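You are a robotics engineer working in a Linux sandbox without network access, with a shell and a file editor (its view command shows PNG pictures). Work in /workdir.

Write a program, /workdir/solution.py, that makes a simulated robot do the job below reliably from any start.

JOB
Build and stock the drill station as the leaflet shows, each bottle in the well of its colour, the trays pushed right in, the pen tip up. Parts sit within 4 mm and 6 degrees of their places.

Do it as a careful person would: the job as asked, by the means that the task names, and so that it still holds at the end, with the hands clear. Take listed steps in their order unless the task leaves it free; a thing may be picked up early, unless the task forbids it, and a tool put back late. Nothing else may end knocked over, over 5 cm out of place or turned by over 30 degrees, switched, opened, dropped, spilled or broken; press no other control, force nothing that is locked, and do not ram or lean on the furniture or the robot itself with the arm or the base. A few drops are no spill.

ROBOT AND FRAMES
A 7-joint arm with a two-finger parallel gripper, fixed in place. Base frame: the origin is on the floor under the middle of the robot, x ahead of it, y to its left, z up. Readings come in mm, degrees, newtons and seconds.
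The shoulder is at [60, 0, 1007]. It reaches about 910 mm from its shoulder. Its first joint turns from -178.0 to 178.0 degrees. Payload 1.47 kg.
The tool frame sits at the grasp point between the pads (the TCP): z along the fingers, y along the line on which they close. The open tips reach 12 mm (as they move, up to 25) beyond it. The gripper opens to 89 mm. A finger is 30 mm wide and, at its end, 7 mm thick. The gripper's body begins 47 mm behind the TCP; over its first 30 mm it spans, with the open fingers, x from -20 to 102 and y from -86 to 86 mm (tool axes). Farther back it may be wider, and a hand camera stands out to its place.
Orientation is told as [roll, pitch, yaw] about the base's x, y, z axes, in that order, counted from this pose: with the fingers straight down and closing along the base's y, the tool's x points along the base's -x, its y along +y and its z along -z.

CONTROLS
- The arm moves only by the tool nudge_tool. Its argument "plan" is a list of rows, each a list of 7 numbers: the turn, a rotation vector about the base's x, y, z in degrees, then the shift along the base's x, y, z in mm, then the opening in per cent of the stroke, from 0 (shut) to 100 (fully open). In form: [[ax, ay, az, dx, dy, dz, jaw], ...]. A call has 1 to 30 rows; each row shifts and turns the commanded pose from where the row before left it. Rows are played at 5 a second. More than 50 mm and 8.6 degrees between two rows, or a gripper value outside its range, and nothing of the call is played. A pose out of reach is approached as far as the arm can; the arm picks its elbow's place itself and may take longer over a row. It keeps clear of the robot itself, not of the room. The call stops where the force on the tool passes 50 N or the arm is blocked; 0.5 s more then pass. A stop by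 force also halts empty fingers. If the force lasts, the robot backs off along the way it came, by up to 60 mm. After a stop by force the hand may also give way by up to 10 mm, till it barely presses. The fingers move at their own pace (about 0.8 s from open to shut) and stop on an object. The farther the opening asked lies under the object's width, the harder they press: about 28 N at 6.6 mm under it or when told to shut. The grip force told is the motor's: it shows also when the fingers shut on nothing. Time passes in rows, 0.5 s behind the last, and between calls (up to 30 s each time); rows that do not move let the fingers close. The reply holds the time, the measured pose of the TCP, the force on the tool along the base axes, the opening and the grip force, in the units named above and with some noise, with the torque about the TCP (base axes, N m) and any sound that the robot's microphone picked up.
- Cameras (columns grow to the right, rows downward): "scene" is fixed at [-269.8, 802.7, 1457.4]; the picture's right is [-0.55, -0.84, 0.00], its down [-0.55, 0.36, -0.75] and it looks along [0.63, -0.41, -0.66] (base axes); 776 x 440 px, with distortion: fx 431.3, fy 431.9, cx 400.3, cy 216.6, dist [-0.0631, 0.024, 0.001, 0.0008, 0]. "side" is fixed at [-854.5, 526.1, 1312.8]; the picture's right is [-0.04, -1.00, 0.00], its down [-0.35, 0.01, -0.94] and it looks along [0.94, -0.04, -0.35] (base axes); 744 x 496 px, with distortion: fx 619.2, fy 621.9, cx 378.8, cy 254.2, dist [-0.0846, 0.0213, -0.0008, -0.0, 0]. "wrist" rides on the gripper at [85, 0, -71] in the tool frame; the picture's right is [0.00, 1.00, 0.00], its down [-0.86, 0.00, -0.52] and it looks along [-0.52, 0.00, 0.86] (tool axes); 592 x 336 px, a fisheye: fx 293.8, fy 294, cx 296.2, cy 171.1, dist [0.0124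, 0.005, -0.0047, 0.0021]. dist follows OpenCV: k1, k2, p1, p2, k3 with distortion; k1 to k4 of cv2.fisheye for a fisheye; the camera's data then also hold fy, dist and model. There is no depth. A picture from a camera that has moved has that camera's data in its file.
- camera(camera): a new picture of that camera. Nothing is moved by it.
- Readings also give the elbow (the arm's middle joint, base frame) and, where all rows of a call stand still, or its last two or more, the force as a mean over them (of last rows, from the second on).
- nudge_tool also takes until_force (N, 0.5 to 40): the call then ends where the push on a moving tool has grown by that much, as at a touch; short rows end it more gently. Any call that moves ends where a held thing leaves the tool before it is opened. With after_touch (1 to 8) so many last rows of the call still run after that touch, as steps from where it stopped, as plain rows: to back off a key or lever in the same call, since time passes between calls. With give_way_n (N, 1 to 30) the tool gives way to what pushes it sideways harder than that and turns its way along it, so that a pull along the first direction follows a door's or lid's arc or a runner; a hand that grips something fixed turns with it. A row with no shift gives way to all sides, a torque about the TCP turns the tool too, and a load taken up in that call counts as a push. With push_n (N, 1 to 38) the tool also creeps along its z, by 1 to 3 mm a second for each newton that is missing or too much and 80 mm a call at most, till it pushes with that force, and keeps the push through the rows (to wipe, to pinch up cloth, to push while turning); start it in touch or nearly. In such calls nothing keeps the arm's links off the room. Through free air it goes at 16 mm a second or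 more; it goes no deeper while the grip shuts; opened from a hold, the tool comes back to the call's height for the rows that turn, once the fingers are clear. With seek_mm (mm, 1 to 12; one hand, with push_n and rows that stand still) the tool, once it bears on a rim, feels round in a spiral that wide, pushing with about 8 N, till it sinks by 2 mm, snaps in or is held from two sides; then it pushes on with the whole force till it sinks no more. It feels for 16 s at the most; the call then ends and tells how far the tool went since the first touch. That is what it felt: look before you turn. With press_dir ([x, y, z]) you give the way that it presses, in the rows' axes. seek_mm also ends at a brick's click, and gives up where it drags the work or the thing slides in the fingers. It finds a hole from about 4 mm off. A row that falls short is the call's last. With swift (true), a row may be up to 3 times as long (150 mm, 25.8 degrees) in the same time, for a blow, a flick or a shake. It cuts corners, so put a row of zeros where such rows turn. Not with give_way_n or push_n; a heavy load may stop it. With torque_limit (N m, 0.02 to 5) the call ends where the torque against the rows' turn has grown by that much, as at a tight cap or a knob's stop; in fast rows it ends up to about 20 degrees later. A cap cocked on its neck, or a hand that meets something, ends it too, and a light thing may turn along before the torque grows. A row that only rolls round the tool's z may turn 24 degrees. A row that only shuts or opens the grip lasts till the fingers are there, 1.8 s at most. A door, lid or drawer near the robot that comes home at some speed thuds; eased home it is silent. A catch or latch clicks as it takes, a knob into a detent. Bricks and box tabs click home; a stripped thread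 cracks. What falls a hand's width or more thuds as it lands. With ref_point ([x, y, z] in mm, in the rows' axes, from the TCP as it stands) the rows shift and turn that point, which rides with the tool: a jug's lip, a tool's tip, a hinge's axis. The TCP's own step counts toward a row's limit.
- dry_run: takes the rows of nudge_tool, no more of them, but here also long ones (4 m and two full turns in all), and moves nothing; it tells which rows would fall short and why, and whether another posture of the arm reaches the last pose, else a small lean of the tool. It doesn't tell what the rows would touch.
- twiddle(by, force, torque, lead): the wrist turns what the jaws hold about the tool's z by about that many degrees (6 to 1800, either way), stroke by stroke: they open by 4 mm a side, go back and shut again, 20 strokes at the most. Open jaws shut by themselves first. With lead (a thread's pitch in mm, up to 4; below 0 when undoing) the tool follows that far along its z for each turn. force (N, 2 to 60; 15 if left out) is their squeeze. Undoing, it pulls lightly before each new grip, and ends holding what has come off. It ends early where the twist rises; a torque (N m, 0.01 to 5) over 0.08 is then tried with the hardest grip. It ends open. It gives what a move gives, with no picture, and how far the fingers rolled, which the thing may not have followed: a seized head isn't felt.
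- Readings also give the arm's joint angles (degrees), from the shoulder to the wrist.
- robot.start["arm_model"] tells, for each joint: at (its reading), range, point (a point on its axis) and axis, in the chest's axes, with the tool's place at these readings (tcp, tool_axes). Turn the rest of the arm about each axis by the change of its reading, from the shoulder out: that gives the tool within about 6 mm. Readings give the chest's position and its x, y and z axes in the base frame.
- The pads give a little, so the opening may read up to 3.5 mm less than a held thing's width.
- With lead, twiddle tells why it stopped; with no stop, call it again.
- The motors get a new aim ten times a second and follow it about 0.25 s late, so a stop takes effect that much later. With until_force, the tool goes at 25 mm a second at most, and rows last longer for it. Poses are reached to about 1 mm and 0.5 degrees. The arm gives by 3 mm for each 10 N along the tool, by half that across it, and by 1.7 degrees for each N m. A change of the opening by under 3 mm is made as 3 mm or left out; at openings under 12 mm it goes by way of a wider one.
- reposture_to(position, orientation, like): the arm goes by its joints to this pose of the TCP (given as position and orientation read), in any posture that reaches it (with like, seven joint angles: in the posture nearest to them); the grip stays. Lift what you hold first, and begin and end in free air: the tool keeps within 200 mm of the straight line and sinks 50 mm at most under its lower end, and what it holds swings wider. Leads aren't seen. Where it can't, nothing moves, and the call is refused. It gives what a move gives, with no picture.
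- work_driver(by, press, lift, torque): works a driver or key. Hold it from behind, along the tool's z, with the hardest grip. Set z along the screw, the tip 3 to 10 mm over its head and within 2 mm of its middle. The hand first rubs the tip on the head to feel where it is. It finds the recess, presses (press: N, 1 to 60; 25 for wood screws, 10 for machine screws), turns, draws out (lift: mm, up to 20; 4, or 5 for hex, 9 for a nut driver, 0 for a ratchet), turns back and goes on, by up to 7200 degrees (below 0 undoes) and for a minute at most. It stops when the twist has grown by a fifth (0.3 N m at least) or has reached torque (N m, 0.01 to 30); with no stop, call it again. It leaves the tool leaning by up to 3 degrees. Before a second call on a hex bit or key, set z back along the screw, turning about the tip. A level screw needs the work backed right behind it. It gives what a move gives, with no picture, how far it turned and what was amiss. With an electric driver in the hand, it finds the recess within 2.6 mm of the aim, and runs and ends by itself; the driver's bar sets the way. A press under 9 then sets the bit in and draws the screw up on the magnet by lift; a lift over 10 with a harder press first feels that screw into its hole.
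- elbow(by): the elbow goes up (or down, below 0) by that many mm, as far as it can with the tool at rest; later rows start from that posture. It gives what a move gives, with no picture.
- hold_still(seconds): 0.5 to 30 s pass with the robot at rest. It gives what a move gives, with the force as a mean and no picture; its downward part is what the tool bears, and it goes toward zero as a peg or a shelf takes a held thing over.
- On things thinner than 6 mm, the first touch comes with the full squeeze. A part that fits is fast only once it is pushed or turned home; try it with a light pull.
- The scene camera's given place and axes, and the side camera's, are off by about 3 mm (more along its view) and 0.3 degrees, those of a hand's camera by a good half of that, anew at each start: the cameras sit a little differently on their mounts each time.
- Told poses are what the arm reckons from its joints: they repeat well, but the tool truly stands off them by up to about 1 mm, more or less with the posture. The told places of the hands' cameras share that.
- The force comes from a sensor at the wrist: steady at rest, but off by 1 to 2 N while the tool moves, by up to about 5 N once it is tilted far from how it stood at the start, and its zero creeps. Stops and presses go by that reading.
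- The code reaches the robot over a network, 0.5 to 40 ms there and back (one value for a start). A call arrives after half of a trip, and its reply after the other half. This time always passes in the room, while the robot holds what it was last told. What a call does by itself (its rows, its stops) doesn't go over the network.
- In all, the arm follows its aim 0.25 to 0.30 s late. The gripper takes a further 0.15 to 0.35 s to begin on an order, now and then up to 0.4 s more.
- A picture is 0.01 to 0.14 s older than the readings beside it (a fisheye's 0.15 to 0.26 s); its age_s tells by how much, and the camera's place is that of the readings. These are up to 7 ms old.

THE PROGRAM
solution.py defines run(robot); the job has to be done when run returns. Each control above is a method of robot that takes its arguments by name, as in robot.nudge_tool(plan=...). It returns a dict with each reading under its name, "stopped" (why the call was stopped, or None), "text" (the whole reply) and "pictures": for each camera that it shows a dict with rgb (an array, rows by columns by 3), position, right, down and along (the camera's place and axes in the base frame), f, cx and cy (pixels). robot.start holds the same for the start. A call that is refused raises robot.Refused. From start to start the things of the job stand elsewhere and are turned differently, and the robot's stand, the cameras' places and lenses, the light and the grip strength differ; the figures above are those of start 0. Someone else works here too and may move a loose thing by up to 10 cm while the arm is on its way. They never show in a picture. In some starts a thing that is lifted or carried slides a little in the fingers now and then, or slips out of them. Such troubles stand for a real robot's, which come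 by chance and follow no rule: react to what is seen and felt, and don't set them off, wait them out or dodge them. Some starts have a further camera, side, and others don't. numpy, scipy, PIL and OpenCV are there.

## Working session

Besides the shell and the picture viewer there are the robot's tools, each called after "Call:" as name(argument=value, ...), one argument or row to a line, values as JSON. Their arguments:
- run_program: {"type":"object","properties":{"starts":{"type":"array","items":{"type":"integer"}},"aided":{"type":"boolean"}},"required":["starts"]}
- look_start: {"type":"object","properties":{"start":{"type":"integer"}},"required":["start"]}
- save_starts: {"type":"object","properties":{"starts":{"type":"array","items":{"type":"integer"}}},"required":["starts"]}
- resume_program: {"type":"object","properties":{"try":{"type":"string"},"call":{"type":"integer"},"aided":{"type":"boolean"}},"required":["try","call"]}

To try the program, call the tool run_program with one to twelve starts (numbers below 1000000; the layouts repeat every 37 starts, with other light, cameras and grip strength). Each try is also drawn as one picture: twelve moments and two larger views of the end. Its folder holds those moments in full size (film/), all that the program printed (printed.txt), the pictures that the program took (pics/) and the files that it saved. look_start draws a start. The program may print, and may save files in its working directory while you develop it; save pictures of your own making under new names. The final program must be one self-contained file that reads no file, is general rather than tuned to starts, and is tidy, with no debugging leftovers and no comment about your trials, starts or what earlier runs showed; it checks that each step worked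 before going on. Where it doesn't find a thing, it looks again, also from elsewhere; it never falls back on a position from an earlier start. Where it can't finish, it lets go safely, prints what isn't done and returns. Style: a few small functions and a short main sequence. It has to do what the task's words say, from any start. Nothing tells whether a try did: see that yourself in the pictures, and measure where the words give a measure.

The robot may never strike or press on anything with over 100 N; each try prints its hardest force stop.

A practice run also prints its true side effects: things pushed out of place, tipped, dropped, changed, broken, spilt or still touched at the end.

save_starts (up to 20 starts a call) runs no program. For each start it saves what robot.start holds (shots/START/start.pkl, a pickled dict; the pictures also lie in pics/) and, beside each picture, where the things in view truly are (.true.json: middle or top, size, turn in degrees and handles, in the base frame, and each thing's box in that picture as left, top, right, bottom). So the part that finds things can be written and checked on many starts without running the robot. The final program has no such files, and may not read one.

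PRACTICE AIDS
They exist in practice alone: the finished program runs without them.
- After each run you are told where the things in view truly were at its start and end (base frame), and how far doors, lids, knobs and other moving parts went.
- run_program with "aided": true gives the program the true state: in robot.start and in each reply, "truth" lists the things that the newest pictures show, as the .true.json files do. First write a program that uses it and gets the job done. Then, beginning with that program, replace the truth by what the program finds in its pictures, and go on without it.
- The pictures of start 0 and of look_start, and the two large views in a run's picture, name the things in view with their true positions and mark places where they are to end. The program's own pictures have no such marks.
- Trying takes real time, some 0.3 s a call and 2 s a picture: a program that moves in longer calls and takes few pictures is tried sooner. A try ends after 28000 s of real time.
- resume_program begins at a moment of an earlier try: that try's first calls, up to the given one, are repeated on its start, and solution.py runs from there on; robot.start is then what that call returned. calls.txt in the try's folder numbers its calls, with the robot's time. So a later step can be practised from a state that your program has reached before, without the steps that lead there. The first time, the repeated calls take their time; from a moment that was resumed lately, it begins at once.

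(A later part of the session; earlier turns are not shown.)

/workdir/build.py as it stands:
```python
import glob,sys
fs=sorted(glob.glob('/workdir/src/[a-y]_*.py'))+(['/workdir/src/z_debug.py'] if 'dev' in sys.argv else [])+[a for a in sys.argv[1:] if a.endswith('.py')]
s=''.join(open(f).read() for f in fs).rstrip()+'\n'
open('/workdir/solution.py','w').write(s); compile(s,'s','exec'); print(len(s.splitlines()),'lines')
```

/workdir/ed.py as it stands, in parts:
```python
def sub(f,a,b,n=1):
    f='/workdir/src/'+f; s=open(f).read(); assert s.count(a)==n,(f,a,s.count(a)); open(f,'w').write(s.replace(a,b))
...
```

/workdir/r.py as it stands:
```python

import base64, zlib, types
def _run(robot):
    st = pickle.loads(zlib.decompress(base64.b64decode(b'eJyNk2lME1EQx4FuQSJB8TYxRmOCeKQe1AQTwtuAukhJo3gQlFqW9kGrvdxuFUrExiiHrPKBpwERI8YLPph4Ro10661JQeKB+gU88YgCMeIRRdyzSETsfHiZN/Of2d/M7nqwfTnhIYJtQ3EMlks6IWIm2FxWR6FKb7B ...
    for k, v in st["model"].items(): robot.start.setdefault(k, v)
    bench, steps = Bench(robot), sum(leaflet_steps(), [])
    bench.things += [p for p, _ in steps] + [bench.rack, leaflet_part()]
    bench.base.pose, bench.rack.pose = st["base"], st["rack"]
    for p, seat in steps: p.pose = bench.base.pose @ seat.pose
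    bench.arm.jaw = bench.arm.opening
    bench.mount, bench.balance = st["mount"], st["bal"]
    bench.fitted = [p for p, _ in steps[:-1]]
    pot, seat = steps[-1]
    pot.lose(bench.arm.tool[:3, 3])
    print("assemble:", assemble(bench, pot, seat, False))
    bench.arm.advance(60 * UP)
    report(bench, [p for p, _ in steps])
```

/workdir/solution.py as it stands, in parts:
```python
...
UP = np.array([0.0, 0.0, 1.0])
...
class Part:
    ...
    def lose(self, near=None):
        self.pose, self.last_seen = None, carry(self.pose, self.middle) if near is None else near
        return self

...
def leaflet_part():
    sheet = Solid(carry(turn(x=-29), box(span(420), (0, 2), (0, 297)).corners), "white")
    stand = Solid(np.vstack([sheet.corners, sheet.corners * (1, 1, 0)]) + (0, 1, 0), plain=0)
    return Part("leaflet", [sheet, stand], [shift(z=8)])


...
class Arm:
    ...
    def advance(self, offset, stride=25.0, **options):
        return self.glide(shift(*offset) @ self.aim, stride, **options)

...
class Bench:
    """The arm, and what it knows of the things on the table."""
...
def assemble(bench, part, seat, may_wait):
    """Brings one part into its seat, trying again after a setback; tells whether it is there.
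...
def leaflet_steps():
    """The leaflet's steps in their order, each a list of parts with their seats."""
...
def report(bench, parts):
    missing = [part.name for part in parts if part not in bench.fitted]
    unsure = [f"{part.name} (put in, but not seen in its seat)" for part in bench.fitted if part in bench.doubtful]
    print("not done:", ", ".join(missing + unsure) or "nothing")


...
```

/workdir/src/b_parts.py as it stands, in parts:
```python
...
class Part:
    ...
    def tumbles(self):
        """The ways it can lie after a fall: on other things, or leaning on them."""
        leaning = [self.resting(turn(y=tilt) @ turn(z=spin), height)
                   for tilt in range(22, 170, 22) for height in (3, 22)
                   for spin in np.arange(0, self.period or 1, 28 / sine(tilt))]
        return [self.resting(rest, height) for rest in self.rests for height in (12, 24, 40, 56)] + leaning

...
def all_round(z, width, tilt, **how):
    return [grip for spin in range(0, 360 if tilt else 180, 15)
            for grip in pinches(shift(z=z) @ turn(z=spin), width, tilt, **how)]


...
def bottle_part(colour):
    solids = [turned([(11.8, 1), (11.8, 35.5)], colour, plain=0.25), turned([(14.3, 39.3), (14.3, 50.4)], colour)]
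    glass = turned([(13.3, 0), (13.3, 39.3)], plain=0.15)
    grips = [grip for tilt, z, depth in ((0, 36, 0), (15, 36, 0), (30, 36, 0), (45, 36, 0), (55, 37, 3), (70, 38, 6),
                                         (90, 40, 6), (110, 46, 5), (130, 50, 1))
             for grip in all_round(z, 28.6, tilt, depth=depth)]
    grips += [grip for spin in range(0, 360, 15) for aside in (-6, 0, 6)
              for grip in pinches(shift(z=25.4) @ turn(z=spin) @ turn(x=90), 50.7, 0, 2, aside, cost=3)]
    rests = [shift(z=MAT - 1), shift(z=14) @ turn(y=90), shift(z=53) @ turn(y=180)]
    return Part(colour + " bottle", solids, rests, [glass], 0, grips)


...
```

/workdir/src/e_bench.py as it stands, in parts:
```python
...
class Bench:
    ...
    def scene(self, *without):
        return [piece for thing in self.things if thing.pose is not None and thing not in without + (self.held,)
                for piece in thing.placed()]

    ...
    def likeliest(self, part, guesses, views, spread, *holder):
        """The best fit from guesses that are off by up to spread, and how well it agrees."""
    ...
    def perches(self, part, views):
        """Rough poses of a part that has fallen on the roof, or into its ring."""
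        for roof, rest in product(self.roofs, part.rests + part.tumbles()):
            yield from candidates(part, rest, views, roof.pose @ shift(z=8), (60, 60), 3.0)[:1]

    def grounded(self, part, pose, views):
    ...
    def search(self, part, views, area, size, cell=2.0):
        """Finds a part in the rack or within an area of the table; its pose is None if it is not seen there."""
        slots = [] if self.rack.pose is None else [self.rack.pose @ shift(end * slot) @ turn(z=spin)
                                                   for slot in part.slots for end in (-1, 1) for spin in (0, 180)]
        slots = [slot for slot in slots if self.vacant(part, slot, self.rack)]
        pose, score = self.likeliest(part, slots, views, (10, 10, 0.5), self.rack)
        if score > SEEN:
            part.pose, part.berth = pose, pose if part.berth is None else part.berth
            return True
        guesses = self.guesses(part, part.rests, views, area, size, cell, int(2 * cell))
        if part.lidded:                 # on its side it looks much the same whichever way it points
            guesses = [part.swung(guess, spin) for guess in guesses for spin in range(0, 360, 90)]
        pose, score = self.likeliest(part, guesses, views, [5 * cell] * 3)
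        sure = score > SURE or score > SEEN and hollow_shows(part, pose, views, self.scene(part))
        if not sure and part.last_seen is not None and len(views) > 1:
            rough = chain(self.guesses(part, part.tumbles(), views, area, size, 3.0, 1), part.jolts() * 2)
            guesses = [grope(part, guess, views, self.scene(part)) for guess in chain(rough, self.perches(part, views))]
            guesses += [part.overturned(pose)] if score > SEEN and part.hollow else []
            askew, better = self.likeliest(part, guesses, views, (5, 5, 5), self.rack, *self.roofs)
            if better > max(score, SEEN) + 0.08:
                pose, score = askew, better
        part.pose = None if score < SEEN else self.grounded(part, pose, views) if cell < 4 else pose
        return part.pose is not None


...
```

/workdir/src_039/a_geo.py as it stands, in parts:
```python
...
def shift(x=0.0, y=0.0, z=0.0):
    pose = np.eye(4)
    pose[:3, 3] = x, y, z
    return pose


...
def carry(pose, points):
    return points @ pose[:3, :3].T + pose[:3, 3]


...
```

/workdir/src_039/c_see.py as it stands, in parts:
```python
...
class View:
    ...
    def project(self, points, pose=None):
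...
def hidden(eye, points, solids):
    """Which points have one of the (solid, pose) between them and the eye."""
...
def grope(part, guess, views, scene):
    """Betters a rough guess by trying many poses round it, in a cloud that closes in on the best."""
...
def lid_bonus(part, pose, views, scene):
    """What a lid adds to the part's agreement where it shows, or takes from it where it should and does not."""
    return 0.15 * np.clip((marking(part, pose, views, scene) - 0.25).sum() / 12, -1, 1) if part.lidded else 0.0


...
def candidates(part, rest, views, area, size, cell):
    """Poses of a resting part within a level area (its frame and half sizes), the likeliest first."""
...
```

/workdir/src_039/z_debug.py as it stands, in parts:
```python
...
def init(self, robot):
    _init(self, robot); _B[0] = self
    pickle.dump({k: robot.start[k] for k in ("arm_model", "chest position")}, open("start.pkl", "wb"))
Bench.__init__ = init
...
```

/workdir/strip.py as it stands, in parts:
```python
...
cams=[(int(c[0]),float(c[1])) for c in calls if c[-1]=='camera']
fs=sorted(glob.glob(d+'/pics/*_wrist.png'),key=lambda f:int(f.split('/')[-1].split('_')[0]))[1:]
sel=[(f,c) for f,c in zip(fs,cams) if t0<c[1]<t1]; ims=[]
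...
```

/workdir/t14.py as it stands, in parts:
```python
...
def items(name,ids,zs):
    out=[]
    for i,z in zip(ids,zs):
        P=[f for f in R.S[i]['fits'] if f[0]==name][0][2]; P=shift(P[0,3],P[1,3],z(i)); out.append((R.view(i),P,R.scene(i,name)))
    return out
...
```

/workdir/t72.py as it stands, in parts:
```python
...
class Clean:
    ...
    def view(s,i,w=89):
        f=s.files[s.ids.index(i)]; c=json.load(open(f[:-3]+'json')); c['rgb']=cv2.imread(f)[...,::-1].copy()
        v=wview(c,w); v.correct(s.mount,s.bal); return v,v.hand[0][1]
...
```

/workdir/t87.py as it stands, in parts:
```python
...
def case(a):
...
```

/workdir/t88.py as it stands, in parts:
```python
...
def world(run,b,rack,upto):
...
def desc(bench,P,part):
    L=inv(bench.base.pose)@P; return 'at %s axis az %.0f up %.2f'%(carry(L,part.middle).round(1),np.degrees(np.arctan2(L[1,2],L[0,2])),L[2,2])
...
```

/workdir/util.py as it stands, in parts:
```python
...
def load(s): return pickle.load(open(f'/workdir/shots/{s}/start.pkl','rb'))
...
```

```bash
cd /workdir && python - <<'E'
from ed import *
sub('b_parts.py','''    grips += [grip for spin in range(0, 360, 15) for aside in (-6, 0, 6)
''','''    grips += [grip for tilt in (128, 142) for grip in all_round(18, 26.6, tilt, cost=3)]
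    grips += [grip for spin in range(0, 360, 15) for aside in (-6, 0, 6)
''')
E
python build.py dev; cat > t93.py <<'E'
from t87 import *
if __name__=='__main__':
    for a in [(1015,'pink bottle','y180',210,-110,170),(1013,'pink bottle','y180',190,-100,20),(1019,'pink bottle','y180',230,-120,260),(1019,'pink bottle','y90',190,-110,110)]: case(a)
E
cat > t94.py <<'E'
from t88 import *
import time
# roof without a pot on it: how good is the best false fit up there?
for run,b,r in (('039_start1035',(497,429,-46),(745.6,254.2,-44)),('037_start1019',(354,417,-45),(599.3,244.9,-42)),('037_start1015',(473,-7,-86),(549.5,-304,-91))):
    C,bench,leaf,pot,seat=world(run,b,r,'wax pot'); B=bench.base.pose
    top=carry(B,np.array([0,-8,110.]))
    ids=[i for i in C.ids if i>900]; V=[]
    for i in ids:
        v=C.view(i)[0]; px=v.project(top[None])[0]; d=norm(v.pose[:3,3]-top)
        if 120<px[0]<470 and 30<px[1]<250 and 170<d<330: V.append((i,v))
    print(run,[i for i,_ in V][:30],flush=True)
    for k in range(0,min(len(V)-2,6),3):
        vs=[v for _,v in V[k:k+3]]; pot.last_seen=top
        G=[grope(pot,g,vs,bench.scene(pot)) for g in bench.perches(pot,vs)]
        P,s=bench.likeliest(pot,G,vs,(5,5,5),bench.rack,*bench.roofs)
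        print(' ',[i for i,_ in V[k:k+3]],round(s,2),P is not None and desc(bench,P,pot),flush=True)
E
(timeout 280 python t93.py > o93.txt 2>&1 &); timeout 280 python t94.py; cat o93.txt; sed -n 944,956p runs/039_start1030/calls.txt | cut -c1-200; sed -n 905,920p runs/039_start1035/calls.txt | cut -c1-200
```

```text
1936 lines
039_start1035 []
037_start1019 [1035, 1046, 1072, 1121, 1160, 1218, 1224, 1266, 1310, 1322, 1350, 1357, 1361, 1391, 1398, 1402, 1430, 1463, 1503, 1551, 1558, 1587, 1603]
  [1035, 1046, 1072] 0.85 at [-11.8 -24.5 138.4] axis az 40 up -0.77
  [1121, 1160, 1218] 0.71 at [ -7.7 -19.  123.2] axis az 25 up -0.82
037_start1015 [971, 1027, 1143, 1153]
  [971, 1027, 1143] 0.78 at [  1.3  -6.6 109.3] axis az 52 up -0.93
944 1153.1 s nudge_tool
945 1153.1 s camera
946 1154.0 s nudge_tool
947 1155.3 s nudge_tool
948 1156.4 s nudge_tool
949 1157.2 s nudge_tool
950 1158.9 s reposture_to
951 1160.5 s nudge_tool
952 1161.2 s nudge_tool
953 1161.2 s camera
954 1163.6 s reposture_to
955 1164.3 s nudge_tool
956 1164.3 s camera
905 1149.4 s nudge_tool
906 1153.2 s nudge_tool
907 1154.0 s nudge_tool
908 1154.9 s nudge_tool
909 1156.9 s nudge_tool
910 1158.2 s reposture_to
911 1160.0 s nudge_tool
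912 1160.7 s nudge_tool
913 1160.7 s camera
914 1163.1 s reposture_to
915 1163.8 s nudge_tool
916 1163.8 s camera
917 1166.1 s reposture_to
918 1166.8 s nudge_tool
919 1166.8 s camera
920 1183.6 s reposture_to
```

```bash
cd /workdir && cat o93.txt; python - <<'E'
from ed import *
sub('e_bench.py','''        """Rough poses of a part that has fallen on the roof, or into its ring."""
        for roof, rest in product(self.roofs, part.rests + part.tumbles()):
            yield from candidates(part, rest, views, roof.pose @ shift(z=8), (60, 60), 3.0)[:1]
''','''        """Rough poses of a part that has fallen on the roof. The empty ring would pass for a pot with its lid hidden."""
        for roof, rest in product(self.roofs, part.rests + part.tumbles()):
            for pose in candidates(part, rest, views, roof.pose @ shift(z=8), (60, 60), 3.0)[:1]:
                pose = grope(part, pose, views, self.scene(part))
                if not part.lidded or lid_bonus(part, pose, views, self.scene(part)) > 0:
                    yield pose
''')
sub('e_bench.py','''            guesses = [grope(part, guess, views, self.scene(part)) for guess in chain(rough, self.perches(part, views))]
''','''            guesses = [grope(part, guess, views, self.scene(part)) for guess in rough] + list(self.perches(part, views))
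''')
E
python build.py dev; grep -n camera runs/037_start1019/calls.txt | tail -32 | cut -c1-40 | tr '\n' ';'; ls runs/037_start1019/pics/*wrist.png | sed 's/.*\///; s/_wrist.png//' | sort -n | tail -32 | tr '\n' ' '; echo; grep -n camera runs/037_start1015/calls.txt | tail -16 | cut -c1-40 | tr '\n' ';'; ls runs/037_start1015/pics/*wrist.png | sed 's/.*\///; s/_wrist.png//' | sort -n | tail -16 | tr '\n' ' '; cat runs/037_start1019/printed.txt runs/037_start1015/printed.txt
```

```text
(1015, 'pink bottle', 'y180', 210, -110, 170) park0 FINAL 35s
1939 lines
1330:1330 1851.9 s camera;1333:1333 1855.0 s camera;1337:1337 1863.0 s camera;1341:1341 1866.2 s camera;1345:1345 1878.2 s camera;1348:1348 1881.3 s camera;1352:1352 1885.1 s camera;1355:1355 1891.9 s camera;1359:1359 1895.3 s camera;1365:1365 1917.2 s camera;1370:1370 1925.5 s camera;1384:1384 1941.4 s camera;1397:1397 1960.2 s camera;1401:1401 1963.9 s camera;1405:1405 1967.7 s camera;1409:1409 1984.6 s camera;1413:1413 1990.7 s camera;1427:1427 2006.1 s camera;1437:1437 2020.4 s camera;1440:1440 2023.4 s camera;1443:1443 2026.5 s camera;1449:1449 2044.8 s camera;1453:1453 2048.3 s camera;1473:1473 2070.7 s camera;1484:1484 2089.3 s camera;1488:1488 2093.0 s camera;1491:1491 2096.1 s camera;1496:1496 2104.5 s camera;1503:1503 2114.1 s camera;1519:1519 2134.4 s camera;1523:1523 2137.8 s camera;1535:1535 2151.8 s camera;1395 1398 1402 1406 1410 1413 1417 1420 1424 1430 1436 1450 1463 1467 1471 1475 1479 1493 1503 1506 1510 1516 1520 1540 1551 1555 1558 1563 1570 1587 1591 1603 
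1020:1020 1315.0 s camera;1025:1025 1319.3 s camera;1039:1039 1339.8 s camera;1042:1042 1343.0 s camera;1045:1045 1345.8 s camera;1050:1050 1362.5 s camera;1055:1055 1366.5 s camera;1075:1075 1390.4 s camera;1088:1088 1409.5 s camera;1091:1091 1412.6 s camera;1094:1094 1415.5 s camera;1098:1098 1421.5 s camera;1102:1102 1428.8 s camera;1119:1119 1448.2 s camera;1123:1123 1451.5 s camera;1134:1134 1466.0 s camera;1073 1078 1092 1095 1098 1103 1108 1130 1143 1146 1149 1153 1157 1175 1179 1190 the pink tray slipped out of the fingers
the wax pot slipped out of the fingers
the wax pot slipped out of the fingers
not done: nothing
the yellow bottle has shifted in the fingers
the pink tray has shifted in the fingers
the pink tray has shifted in the fingers
the yellow tray is not where it was
the wax pot slipped out of the fingers
not done: nothing
```

```bash
cd /workdir && cat > t94.py <<'E'
from t88 import *
import time,sys
K=[('039_start1030',(460,382,-45),(705,200,-45),[(1009,1012,1015),(1009,1012,1015,1019,1022)]),('039_start1035',(497,429,-46),(745.6,254.2,-44),[(969,972,975)]),('037_start1019',(354,417,-45),(599.3,244.9,-42),[(1463,1467,1471),(1503,1506,1510),(1551,1555,1558),(1391,1395,1398)]),('037_start1015',(473,-7,-86),(549.5,-304,-91),[(1092,1095,1098),(1143,1146,1149)])]
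for run,b,r,T in K:
    C,bench,leaf,pot,seat=world(run,b,r,'wax pot'); B=bench.base.pose
    for ids in T:
        vs=[C.view(i)[0] for i in ids]; pot.last_seen=B[:3,3]; t=time.time()
        G=list(bench.perches(pot,vs))
        P,s=bench.likeliest(pot,G,vs,(5,5,5),bench.rack,*bench.roofs)
        print(run,ids,len(G),round(s,2),P is not None and desc(bench,P,pot),round(time.time()-t),flush=True)
E
timeout 400 python t94.py; cat o93.txt
```

```text
039_start1030 (1009, 1012, 1015) 9 0.92 at [ -0.6  -8.2 122.1] axis az -130 up 0.66 3
039_start1030 (1009, 1012, 1015, 1019, 1022) 9 0.98 at [ -0.7  -8.3 122.2] axis az -130 up 0.66 5
039_start1035 (969, 972, 975) 2 0.48 at [ 50.9  42.7 167.5] axis az -0 up -0.15 2
037_start1019 (1463, 1467, 1471) 2 0 False 2
037_start1019 (1503, 1506, 1510) 1 0 False 2
037_start1019 (1551, 1555, 1558) 0 0 False 1
037_start1019 (1391, 1395, 1398) 0 0 False 1
037_start1015 (1092, 1095, 1098) 0 0 False 1
037_start1015 (1143, 1146, 1149) 2 0 False 2
(1015, 'pink bottle', 'y180', 210, -110, 170) park0 FINAL 35s
(1013, 'pink bottle', 'y180', 190, -100, 20) park0 FINAL 29s
```

```bash
cd /workdir && cat > mk_r40.py <<'E'
import pickle,base64,zlib,sys
from util import load
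n=int(sys.argv[1]); first=sys.argv[2]
c=pickle.load(open(f'c{n}.pkl','rb')); s0=load(n%37)
st=dict(c,model={k:s0[k] for k in('arm_model','chest position')})
open('r.py','w').write(f'''
import base64, zlib, types
def _run(robot):
    st = pickle.loads(zlib.decompress(base64.b64decode({base64.b64encode(zlib.compress(pickle.dumps(st)))!r})))
    for k, v in st["model"].items(): robot.start.setdefault(k, v)
    bench, steps = Bench(robot), sum(leaflet_steps(), [])
    leaf = leaflet_part(); leaf.pose = st["leaf"]
    bench.things += [p for p, _ in steps] + [bench.rack, leaf]
    bench.base.pose, bench.rack.pose = st["base"], st["rack"]
    k = [p.name for p, _ in steps].index({first!r})
    for p, seat in steps[:k]: p.pose = bench.base.pose @ seat.pose
    bench.arm.jaw = bench.arm.opening
    bench.mount, bench.balance = st["mount"], st["bal"]
    bench.fitted = [p for p, _ in steps[:k]]
    part, seat = steps[k]
    if part.slots: part.berth = None
    part.lose(carry(st["pen"], part.middle) if "pen" in st else bench.arm.tool[:3, 3])
    print("assemble:", assemble(bench, part, seat, False))
    bench.arm.advance(60 * UP)
    report(bench, [p for p, _ in steps])
''')
E
awk 'length>120' src/*.py | grep -v z_debug | head; python mk_r40.py 1030 'wax pot' && python build.py dev r.py && python -c "import ast;ast.parse(open('solution.py').read())" && tail -30 src/z_debug.py
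```

```text
        """Rough poses of a part that has fallen on the roof. The empty ring would pass for a pot with its lid hidden."""
        if any(k in line.lower() for k in ("sound", "heard", "thud", "click", "seek", "short", "left the")): log("   TEXT", line[:250])
            "J" + str(r1(self.joints, 0)) + (" dJ %.0f" % abs(self.joints - a[0]).max()) if name == "swing" else "J%d,%d" % (self.joints[4], self.joints[6]), k.get("until_force", ""), (r or "").replace("stopped in row", "STOP")[:60].split(": the force on the tool changed")[0])
    _S.append(dict(tool=self.arm.tool, opening=self.arm.opening, mount=self.mount, balance=self.balance, held=self.held and self.held.name, hold=self.hold,
                   poses={t.name: t.pose for t in self.things}, cam={k: x for k, x in v.lens.items() if k != "rgb"}, fits=[], why=sys._getframe(1).f_code.co_name))
    if who not in ("search", "settle", "grounded", "calibrate", "<listcomp>", "<genexpr>", "<lambda>") and hasattr(views[0], "n"):
        if who != "tried" or sys._getframe(2).f_code.co_name == "regauge" and (not _S[views[-1].n]["fits"] or score > max(f[3] for f in _S[views[-1].n]["fits"]) + .03): log(" fit", who, part.name, "pic", views[-1].n, "score %.2f" % score, "d", r1(d[0]), r1(d[1]))
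    log(" search", part.name, len(views), r and (loc(part.pose), "yaw %.0f tilt %.1f score %.2f" % (np.degrees(np.arctan2(*(inv(self.base.pose) @ part.pose)[1::-1, 1])) - 90,
    if p: log("PLAN", part.name, "" if p.seat is seat else "PARK" + str(r1(p.goal[:3, 3], 0)) + "up%.1f" % p.goal[2, 2], "lean %.0f/%.0f cost %.1f w %.1f" % (lean(p.taking.tool), lean(p.placing.tool), p.cost, p.grip.width), r1(p.start, 0), r1(p.end, 0))
            r = robot.camera(**k); T = r.get("truth") or []; _TR.append(T); pickle.dump(_TR, open("truth.pkl", "wb")); return r
1959 lines
    if seat.final: log("MISFIT", part.name, r and round(r, 2), loc(part.pose))
    return r
_call = None
_run0 = run
def run(robot):
    class Spy:
        def __getattr__(self, k): return getattr(robot, k)
        def camera(self, **k):
            r = robot.camera(**k); T = r.get("truth") or []; _TR.append(T); pickle.dump(_TR, open("truth.pkl", "wb")); return r
    _run0(Spy())
_TR = []
for _n in ("lower_in", "slide_in"):
    def _g(self, f=getattr(Lane, _n), n=_n):
        t = _T[0]; r = f(self); log("INSERT", n, r, "to go %.1f" % self.to_go(), "took %.0f" % (_T[0] - t)); return r
    setattr(Lane, _n, _g)
_sb = Setback.__init__
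def sb(self, *a):
    _sb(self, *a); log("SETBACK", *a)
Setback.__init__ = sb
_run = run
def run(robot):
    try:
        _run(robot)
    except Exception:
        log(traceback.format_exc()); print(traceback.format_exc()[-600:])
    b = _B[0]
    for t in b.things:
        if t.pose is not None: log("END", t.name, loc(t.pose))
    log("BASE", r1(b.base.pose[:3, 3]))
    pickle.dump(_S, open("states.pkl", "wb"))
```

Call:
resume_program(
  try="039_start1030",
  call=949,
  aided=true,
)

```text
start 1030: the program ran to its end; ended at 1218 s after 47 calls; force stops 0; side effects: none; picture: runs/040_start1030/film.png
truly, at the start (base frame, mm): station base middle [460.0, 382.0, 751.0], turned -45.0 degrees; railed tower side middle [642.0, 263.0, 806.0], turned -45.0 degrees; railed tower side middle [684.0, 221.0, 806.0], turned -45.0 degrees; tower back middle [732.0, 173.0, 801.0], turned -45.0 degrees; tower roof middle [564.0, 150.0, 756.0], turned -45.0 degrees; blue tower tray middle [326.0, 548.0, 752.0], turned -45.0 degrees; pink tower tray middle [154.0, 501.0, 752.0], turned -45.0 degrees; yellow tower tray middle [264.0, 610.0, 752.0], turned -45.0 degrees; teal tower tray middle [228.0, 388.0, 751.0], turned 131.0 degrees; red drill bottle middle [48.0, 612.0, 754.0], turned 54.0 degrees; orange drill bottle middle [695.0, 35.0, 771.0], turned -74.0 degrees; yellow drill bottle middle [188.0, 684.0, 771.0], turned 107.0 degrees; green drill bottle middle [608.0, 64.0, 771.0], turned -45.0 degrees; teal drill bottle middle [64.0, 529.0, 771.0], turned 125.0 degrees; blue drill bottle middle [747.0, 70.0, 771.0], turned 10.0 degrees; purple drill bottle middle [654.0, 110.0, 771.0], turned -45.0 degrees
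truly, at the end (base frame, mm): station base middle [460.0, 382.0, 751.0], turned -45.0 degrees; railed tower side middle [475.0, 355.0, 806.0], turned 135.0 degrees; railed tower side middle [433.0, 398.0, 806.0], turned -45.0 degrees; tower back middle [492.0, 415.0, 802.0], turned -45.0 degrees; tower roof middle [455.0, 377.0, 866.0], turned -45.0 degrees; blue tower tray middle [447.0, 370.0, 779.0], turned -45.0 degrees; pink tower tray middle [448.0, 369.0, 800.0], turned -45.0 degrees; yellow tower tray middle [447.0, 369.0, 821.0], turned -45.0 degrees; teal tower tray middle [447.0, 370.0, 842.0], turned -45.0 degrees; red drill bottle middle [375.0, 468.0, 771.0], turned -48.0 degrees; orange drill bottle middle [408.0, 436.0, 771.0], turned -9.0 degrees; yellow drill bottle middle [515.0, 330.0, 771.0], turned 63.0 degrees; green drill bottle middle [547.0, 298.0, 771.0], turned 16.0 degrees; teal drill bottle middle [344.0, 437.0, 771.0], turned 94.0 degrees; blue drill bottle middle [375.0, 406.0, 771.0], turned 12.0 degrees; purple drill bottle middle [483.0, 298.0, 771.0], turned 26.0 degrees
assemble: True
not done: nothing
```

```bash
cd /workdir; cat runs/040_start1030/log.txt 2>/dev/null | grep -v "^ *[0-9.]* *\(nudge\|swing\)" | cut -c1-170 | grep -i "PLAN\|search\|SETBACK\|MISFIT\|INSERT\|END wax" | head -20; python - <<'E'
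from ed import *
sub('e_bench.py','"""Rough poses of a part that has fallen on the roof. The empty ring would pass for a pot with its lid hidden."""','"""Poses of a part that has fallen on the roof. The empty ring would pass for a pot whose lid is hidden."""')
E
python mk_r40.py 1035 pen && python build.py dev r.py && python -c "import ast;ast.parse(open('solution.py').read())"; python - <<'E'
import cv2,glob,numpy as np
F=sorted(glob.glob('/workdir/runs/040_start1030/pics/*wrist.png'),key=lambda f:int(f.split('/')[-1].split('_')[0])); print(len(F))
I=[cv2.imread(f) for f in F[-6:]]; cv2.imwrite('/workdir/a.png',np.vstack([np.hstack(I[:3]),np.hstack(I[3:])]))
E
```

```text
1167.9  search wax pot 3 ([4.8, -1.4, 114.3], 'yaw -146 tilt 48.6 score 0.78')
1167.9 PLAN wax pot  lean 29/20 cost 10.8 w 32.4 [54.0, 1.0, -2.0, 125.0, -35.0, 40.0, 65.0] [40.0, 32.0, 1.0, 74.0, 8.0, 92.0, 24.0]
1212.6 INSERT lower_in True to go 1.0 took 6
1216.8  fit misfit wax pot pic 7 score 0.91 d [0.2, 0.4, 0.3] [-0.0, 0.0, -0.0]
1216.8 MISFIT wax pot 0.14 [0.2, -7.6, 101.8]
1216.8 MISFIT wax pot 0.14 [0.2, -7.6, 101.8]
1218.1 END wax pot [0.2, -7.6, 101.8]
1959 lines
8
```

View /workdir/a.png

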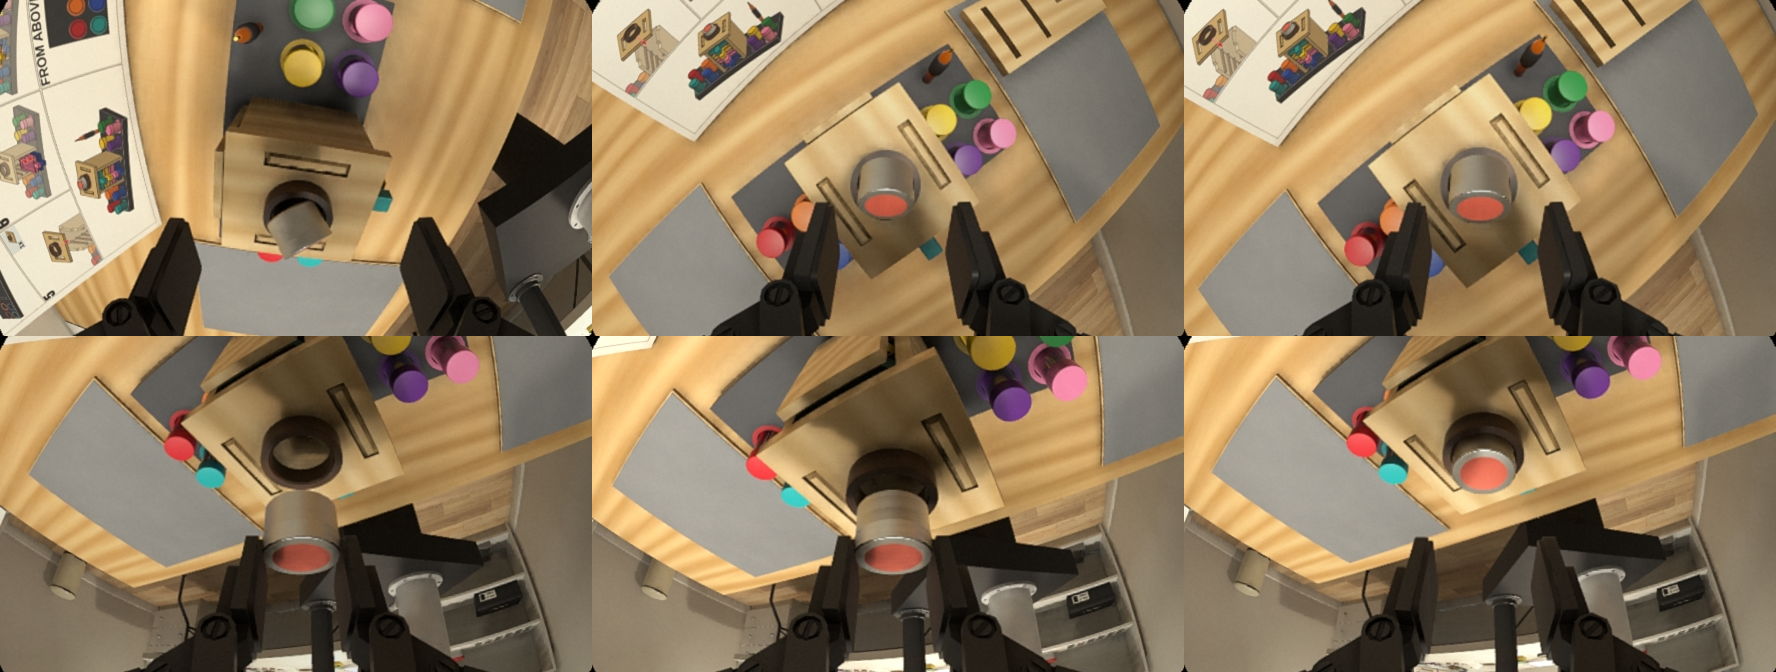

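Call:
resume_program(
  try="039_start1035",
  call=909,
  aided=true,
)

```text
start 1035: the program ran to its end; ended at 2021 s after 564 calls; force stops 0; side effects: station pen is still touched; picture: runs/041_start1035/film.png
truly, at the start (base frame, mm): station base middle [497.0, 429.0, 751.0], turned -46.0 degrees; railed tower side middle [681.0, 316.0, 806.0], turned -44.0 degrees; railed tower side middle [724.0, 275.0, 806.0], turned -44.0 degrees; tower back middle [772.0, 228.0, 801.0], turned -44.0 degrees; tower roof middle [605.0, 202.0, 756.0], turned -44.0 degrees; blue tower tray middle [361.0, 583.0, 752.0], turned -45.0 degrees; pink tower tray middle [190.0, 536.0, 752.0], turned -45.0 degrees; yellow tower tray middle [331.0, 702.0, 752.0], turned -29.0 degrees; teal tower tray middle [278.0, 424.0, 750.0], turned 137.0 degrees; red drill bottle middle [159.0, 619.0, 771.0], turned -45.0 degrees; orange drill bottle middle [702.0, 85.0, 771.0], turned 44.0 degrees; yellow drill bottle middle [255.0, 755.0, 771.0], turned 127.0 degrees; green drill bottle middle [549.0, 131.0, 771.0], turned 78.0 degrees; teal drill bottle middle [101.0, 602.0, 771.0], turned -11.0 degrees; blue drill bottle middle [742.0, 137.0, 771.0], turned -38.0 degrees; purple drill bottle middle [696.0, 163.0, 771.0], turned -44.0 degrees
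truly, at the end (base frame, mm): station base middle [497.0, 429.0, 751.0], turned -46.0 degrees; railed tower side middle [470.0, 446.0, 806.0], turned -46.0 degrees; railed tower side middle [512.0, 402.0, 806.0], turned 134.0 degrees; tower back middle [530.0, 461.0, 801.0], turned 134.0 degrees; tower roof middle [491.0, 425.0, 866.0], turned -45.0 degrees; blue tower tray middle [483.0, 418.0, 779.0], turned -46.0 degrees; pink tower tray middle [483.0, 418.0, 800.0], turned -46.0 degrees; yellow tower tray middle [484.0, 416.0, 821.0], turned -46.0 degrees; teal tower tray middle [483.0, 417.0, 842.0], turned -46.0 degrees; red drill bottle middle [414.0, 518.0, 771.0], turned -132.0 degrees; orange drill bottle middle [445.0, 486.0, 771.0], turned -1.0 degrees; yellow drill bottle middle [551.0, 377.0, 771.0], turned 14.0 degrees; green drill bottle middle [583.0, 345.0, 771.0], turned 19.0 degrees; teal drill bottle middle [382.0, 487.0, 771.0], turned -41.0 degrees; blue drill bottle middle [413.0, 454.0, 771.0], turned 35.0 degrees; purple drill bottle middle [519.0, 346.0, 771.0], turned -13.0 degrees
the pen does not go in
the pen does not go in
the pen does not go in
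the pen does not go in
the pen does not go in
the pen cannot be put down as it is held
the pen cannot be put down as it is held
the pen cannot be put down as it is held
the pen cannot be put down as it is held
the pen cannot be put down as it is held
the pen cannot be put down as it is held
the pen cannot be put down as it is held
the pen cannot be put down as it is held
the pen cannot be put down as it is held
the pen cannot be put down as it is held
the pen cannot be put down as it is held
the pen cannot be put down as it is held
the pen cannot be put down as it is held
the pen cannot be put down as it is held
the pen cannot be put down as it is held
the pen cannot be put down as it is held
the pen cannot be put down as it is held
the pen cannot be put down as it is held
Traceback (most recent call last):
  File "solution.py", line 1932, in run
    _run(robot)
    ~~~~^^^^^^^
  File "solution.py", line 1957, in _run
    print("assemble:", assemble(bench, part, seat, False))
                       ~~~~~~~~^^^^^^^^^^^^^^^^^^^^^^^^^^
  File "solution.py", line 1761, in assemble
    raise Setback(f"giving up at the {part.name}")
<run_path>.Setback: giving up at the pen
```

```bash
cd /workdir; python build.py >/dev/null; grep -i "PLAN\|search\|SETBACK\|MISFIT\|INSERT\|fit \|STOP" runs/041_start1035/log.txt | cut -c1-175 | head -70; python - <<'E'
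import cv2,glob,numpy as np,pickle
F=sorted(glob.glob('/workdir/runs/041_start1035/pics/*wrist.png'),key=lambda f:int(f.split('/')[-1].split('_')[0])); print(len(F))
k=np.r_[np.arange(8,20)]
I=[cv2.putText(cv2.imread(F[i]),str(i),(5,25),0,0.8,(0,0,255),2) for i in k if i<len(F)]
while len(I)<12: I.append(I[-1]*0)
cv2.imwrite('/workdir/a.png',np.vstack([np.hstack(I[j:j+3]) for j in range(0,12,3)]))
E
```

```text
1168.1  search pen 3 ([149.4, 140.2, -15.4], 'yaw -182 tilt 90.0 score 0.76')
1168.1 PLAN none pen
1203.3    glide [112.2, 133.5, 14.7] err [0.2, 0.3, 12.4] [0.2, -0.2, 0.0] F [0.1, -0.3, 1.0] w 0.0 J2,86 3 STOP 19
1220.7  search pen 3 ([150.6, 131.3, -15.4], 'yaw -183 tilt 90.0 score 0.79')
1220.7 PLAN none pen
1266.4    glide [113.4, 134.3, 14.6] err [0.3, 0.4, 12.0] [0.0, 0.1, -0.1] F [0.8, 0.1, 1.4] w 0.0 J-3,-89 3 STOP 19
1269.7    glide [114.9, 120.5, 16.7] err [-2.9, 1.6, 3.3] [0.4, 0.1, 0.3] F [0.3, -0.1, 0.9] w 0.0 J-3,-89 5 STOP 8
1282.4  search pen 3 ([152.7, 124.0, -15.4], 'yaw -183 tilt 90.0 score 0.80')
1282.4 PLAN none pen
1325.8    glide [113.5, 132.7, 11.7] err [-0.1, 0.5, 12.1] [-0.0, 0.0, -0.2] F [-0.1, -0.2, 0.8] w 0.0 J-2,-89 3 STOP 19
1342.2  search pen 3 ([155.2, 106.2, -15.4], 'yaw -185 tilt 90.0 score 0.78')
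1342.2 PLAN none pen
1376.9    glide [138.0, 116.6, 8.6] err [0.4, 0.4, 19.5] [-0.2, 0.1, -0.1] F [0.3, -0.1, 1.0] w 0.0 J-1,-92 3 STOP 12
1392.6  search pen 3 ([149.8, 92.3, -15.4], 'yaw -190 tilt 90.0 score 0.83')
1392.6 PLAN none pen
1424.5    glide [145.6, 100.7, 8.1] err [-0.4, -0.0, 19.0] [0.2, -0.0, 0.0] F [0.3, -0.2, 1.0] w 0.0 J-1,-93 3 STOP 12
1440.9  search pen 3 ([147.5, 88.2, -15.4], 'yaw -189 tilt 90.0 score 0.83')
1440.9 PLAN none pen
1480.7    glide [143.5, 97.0, 8.3] err [-0.3, 0.5, 19.2] [-0.1, 0.1, -0.1] F [0.3, -0.1, 0.9] w 0.0 J3,83 3 STOP 12
1499.1  search pen 3 ([146.1, 81.8, -15.4], 'yaw -191 tilt 90.0 score 0.80')
1499.1 PLAN pen PARK[158.0, -86.0, -15.0]up0.0 lean 20/20 cost 21.8 w 13.4 [29.0, 63.0, 5.0, 45.0, 17.0, 74.0, 83.0] [26.0, 28.0, 1.0, 101.0, 14.0, 66.0, 35.0]
1512.9  fit take pen pic 21 score 0.89 d [-0.3, -0.7, 0.0] [-0.0, -0.0, 0.0]
1517.8  fit take pen pic 22 score 0.87 d [-0.4, -0.1, 0.1] [-0.0, 0.0, -0.1]
1539.7  fit tried pen pic 23 score 0.78 d [-0.9, -1.1, -0.6] [-0.3, 0.6, 0.1]
1546.0    glide [112.3, -111.9, 9.2] err [0.0, -0.0, 11.2] [-0.1, -0.0, 0.2] F [0.5, 0.1, 0.5] w 13.6 J13,34 3 STOP 10
1562.0  search pen 3 ([158.9, -84.6, -15.4], 'yaw -150 tilt 90.0 score 0.80')
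1562.0 PLAN pen  lean 55/35 cost 20.5 w 13.4 [72.0, 32.0, -13.0, 119.0, 103.0, -48.0, -38.0] [19.0, 28.0, 9.0, 96.0, 38.0, 46.0, 93.0]
1571.2  fit take pen pic 27 score 0.85 d [-0.0, -0.2, -0.1] [0.0, 0.0, 0.1]
1579.5  fit take pen pic 28 score 0.73 d [-0.0, -0.2, -0.1] [0.0, 0.0, 0.2]
1599.3  fit tried pen pic 29 score 0.67 d [-0.6, -0.2, -1.6] [0.5, -0.1, 0.5]
1599.3  fit tried pen pic 29 score 0.71 d [-0.7, -0.1, 1.4] [0.8, 0.2, 0.5]
1599.3  fit track_base base pic 29 score 0.80 d [-0.6, -0.4, 0.0] [-0.0, -0.0, -0.3]
1605.9  fit tried pen pic 30 score 0.73 d [-0.3, -0.2, -0.1] [0.4, 0.4, 0.0]
1605.9  fit track_base base pic 30 score 0.79 d [-0.1, -0.7, -0.0] [-0.0, 0.0, 0.2]
1609.4    glide [114.1, 29.4, 78.3] err [-0.2, 0.5, 6.4] [-0.3, -0.1, -0.1] F [0.2, -0.2, 0.3] w 13.6 J40,87 3 STOP 6
1610.7    glide [114.0, 29.5, 78.3] err [-0.1, 0.1, 6.7] [0.1, 0.1, -0.0] F [0.1, -0.3, 0.4] w 13.6 J40,87 3 STOP 4
1615.4    glide [115.7, 29.5, 78.0] err [0.1, 0.6, 6.8] [-0.1, 0.5, -0.1] F [0.3, -0.2, 0.2] w 13.6 J41,87 3 STOP 5
1616.8    glide [115.7, 29.5, 78.0] err [-0.0, 0.0, 6.4] [-0.0, 0.0, -0.1] F [0.3, -0.2, 0.2] w 13.6 J41,87 3 STOP 4
1619.2    glide [114.8, 30.0, 78.0] err [-0.2, -0.1, 6.4] [0.2, -0.1, 0.3] F [0.2, -0.2, 0.2] w 13.6 J41,86 3 STOP 6
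1620.6    glide [114.9, 30.1, 78.0] err [0.1, 0.1, 6.4] [0.0, 0.0, 0.0] F [0.1, -0.3, 0.3] w 13.6 J41,86 3 STOP 5
1623.1    glide [114.1, 30.0, 78.1] err [0.4, -0.1, 6.4] [0.1, 0.0, -0.1] F [0.2, -0.3, 0.7] w 13.6 J41,87 3 STOP 6
1624.5    glide [114.2, 30.3, 78.1] err [0.1, 0.3, 6.5] [0.0, 0.0, 0.0] F [0.3, -0.2, 0.5] w 13.6 J41,87 3 STOP 4
1627.7    glide [112.9, 28.9, 78.1] err [-0.1, -0.0, 6.7] [0.1, 0.0, -0.1] F [0.1, -0.4, 0.2] w 13.6 J41,87 3 STOP 6
1629.1    glide [113.0, 29.0, 78.1] err [0.1, 0.1, 6.5] [0.0, 0.0, 0.0] F [0.1, -0.2, 0.4] w 13.6 J41,87 3 STOP 4
1631.5    glide [114.1, 28.1, 78.2] err [0.5, 0.3, 6.5] [-0.4, 0.1, 0.4] F [0.0, -0.2, 0.2] w 13.6 J40,87 3 STOP 6
1632.8    glide [114.2, 27.4, 78.1] err [0.1, -0.8, 6.5] [0.0, 0.0, 0.0] F [0.3, 0.0, 0.4] w 13.6 J40,87 3 STOP 4
1636.0    glide [115.0, 28.2, 78.0] err [0.1, 0.4, 6.6] [0.1, 0.0, -0.1] F [0.2, -0.3, 0.0] w 13.6 J41,87 3 STOP 6
1637.5    glide [115.2, 28.2, 78.0] err [0.1, 0.0, 6.4] [0.0, 0.0, 0.0] F [0.2, -0.1, 0.4] w 13.6 J41,87 3 STOP 5
1640.2    glide [114.3, 31.5, 78.1] err [-0.0, -0.1, 6.8] [0.1, 0.0, -0.2] F [0.0, -0.4, 0.8] w 13.6 J41,87 3 STOP 7
1641.5    glide [114.3, 31.5, 78.1] err [0.1, 0.1, 6.5] [0.0, -0.0, 0.1] F [0.1, -0.1, 0.6] w 13.6 J41,87 3 STOP 4
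1644.7    glide [116.1, 29.9, 78.1] err [-0.4, -0.3, 6.6] [0.1, 0.0, 0.4] F [0.1, -0.3, 0.3] w 13.6 J41,87 3 STOP 6
1646.0    glide [116.3, 30.1, 78.1] err [0.1, 0.1, 6.5] [0.0, 0.0, 0.0] F [0.1, -0.3, 0.4] w 13.6 J40,87 3 STOP 4
1648.4    glide [116.9, 28.0, 78.2] err [0.4, 0.4, 6.5] [0.1, 0.1, -0.1] F [0.2, -0.1, 0.3] w 13.6 J41,87 3 STOP 6
1649.7    glide [117.0, 28.1, 78.2] err [0.1, 0.1, 6.6] [0.0, 0.0, 0.0] F [0.0, -0.1, 0.3] w 13.6 J41,87 3 STOP 4
1654.4    glide [114.8, 26.7, 78.2] err [0.5, 0.3, 6.6] [0.1, 0.1, -0.1] F [0.1, -0.3, 0.3] w 13.6 J41,86 3 STOP 6
1655.8    glide [114.7, 26.0, 78.2] err [-0.1, -0.6, 6.6] [0.0, 0.0, 0.0] F [0.1, -0.5, 0.6] w 13.6 J41,86 3 STOP 4
1658.2    glide [112.3, 27.8, 78.2] err [0.2, 0.2, 6.3] [-0.0, -0.4, 0.3] F [0.1, -0.2, 0.5] w 13.6 J40,87 3 STOP 6
1659.5    glide [112.3, 27.8, 78.2] err [0.0, -0.0, 6.6] [0.0, 0.0, 0.0] F [0.0, -0.3, 0.5] w 13.6 J40,87 3 STOP 4
1661.9    glide [112.4, 30.2, 78.1] err [0.3, 0.0, 6.9] [-0.4, 0.2, -0.1] F [0.2, -0.2, 0.2] w 13.6 J40,88 3 STOP 6
1663.3    glide [112.5, 30.4, 78.1] err [0.1, 0.1, 6.5] [0.0, 0.0, 0.0] F [0.0, -0.2, 0.4] w 13.6 J40,88 3 STOP 5
1663.3 INSERT lower_in False to go 15.0 took 57
1673.2    glide [118.6, 33.0, 78.2] err [0.3, 0.1, 8.4] [0.1, 0.1, -0.1] F [0.2, -0.3, 0.3] w 13.6 J41,87 3 STOP 27
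1673.2 SETBACK the pen does not go in
1677.5  fit tried pen pic 31 score 0.71 d [-0.3, 0.6, 2.5] [0.5, 0.9, -0.0]
1677.5  fit tried pen pic 31 score 0.75 d [-0.0, 0.4, 2.0] [0.2, 0.5, -0.1]
1677.5  fit track_base base pic 31 score 0.78 d [0.4, 0.3, -0.0] [-0.0, -0.0, 0.1]
1683.8  fit tried pen pic 32 score 0.70 d [-0.1, -0.0, -0.2] [0.4, 0.5, 0.1]
1683.8  fit track_base base pic 32 score 0.82 d [0.0, -0.5, -0.0] [-0.0, 0.0, 0.1]
1690.2    glide [117.3, 33.3, 78.5] err [-0.2, -0.1, 6.6] [-0.2, -0.1, -0.0] F [0.2, -0.1, 0.4] w 13.6 J34,80 3 STOP 6
1691.5    glide [117.4, 33.4, 78.5] err [0.1, 0.1, 6.5] [0.0, 0.0, 0.0] F [0.1, 0.0, 0.5] w 13.6 J34,80 3 STOP 4
39
```

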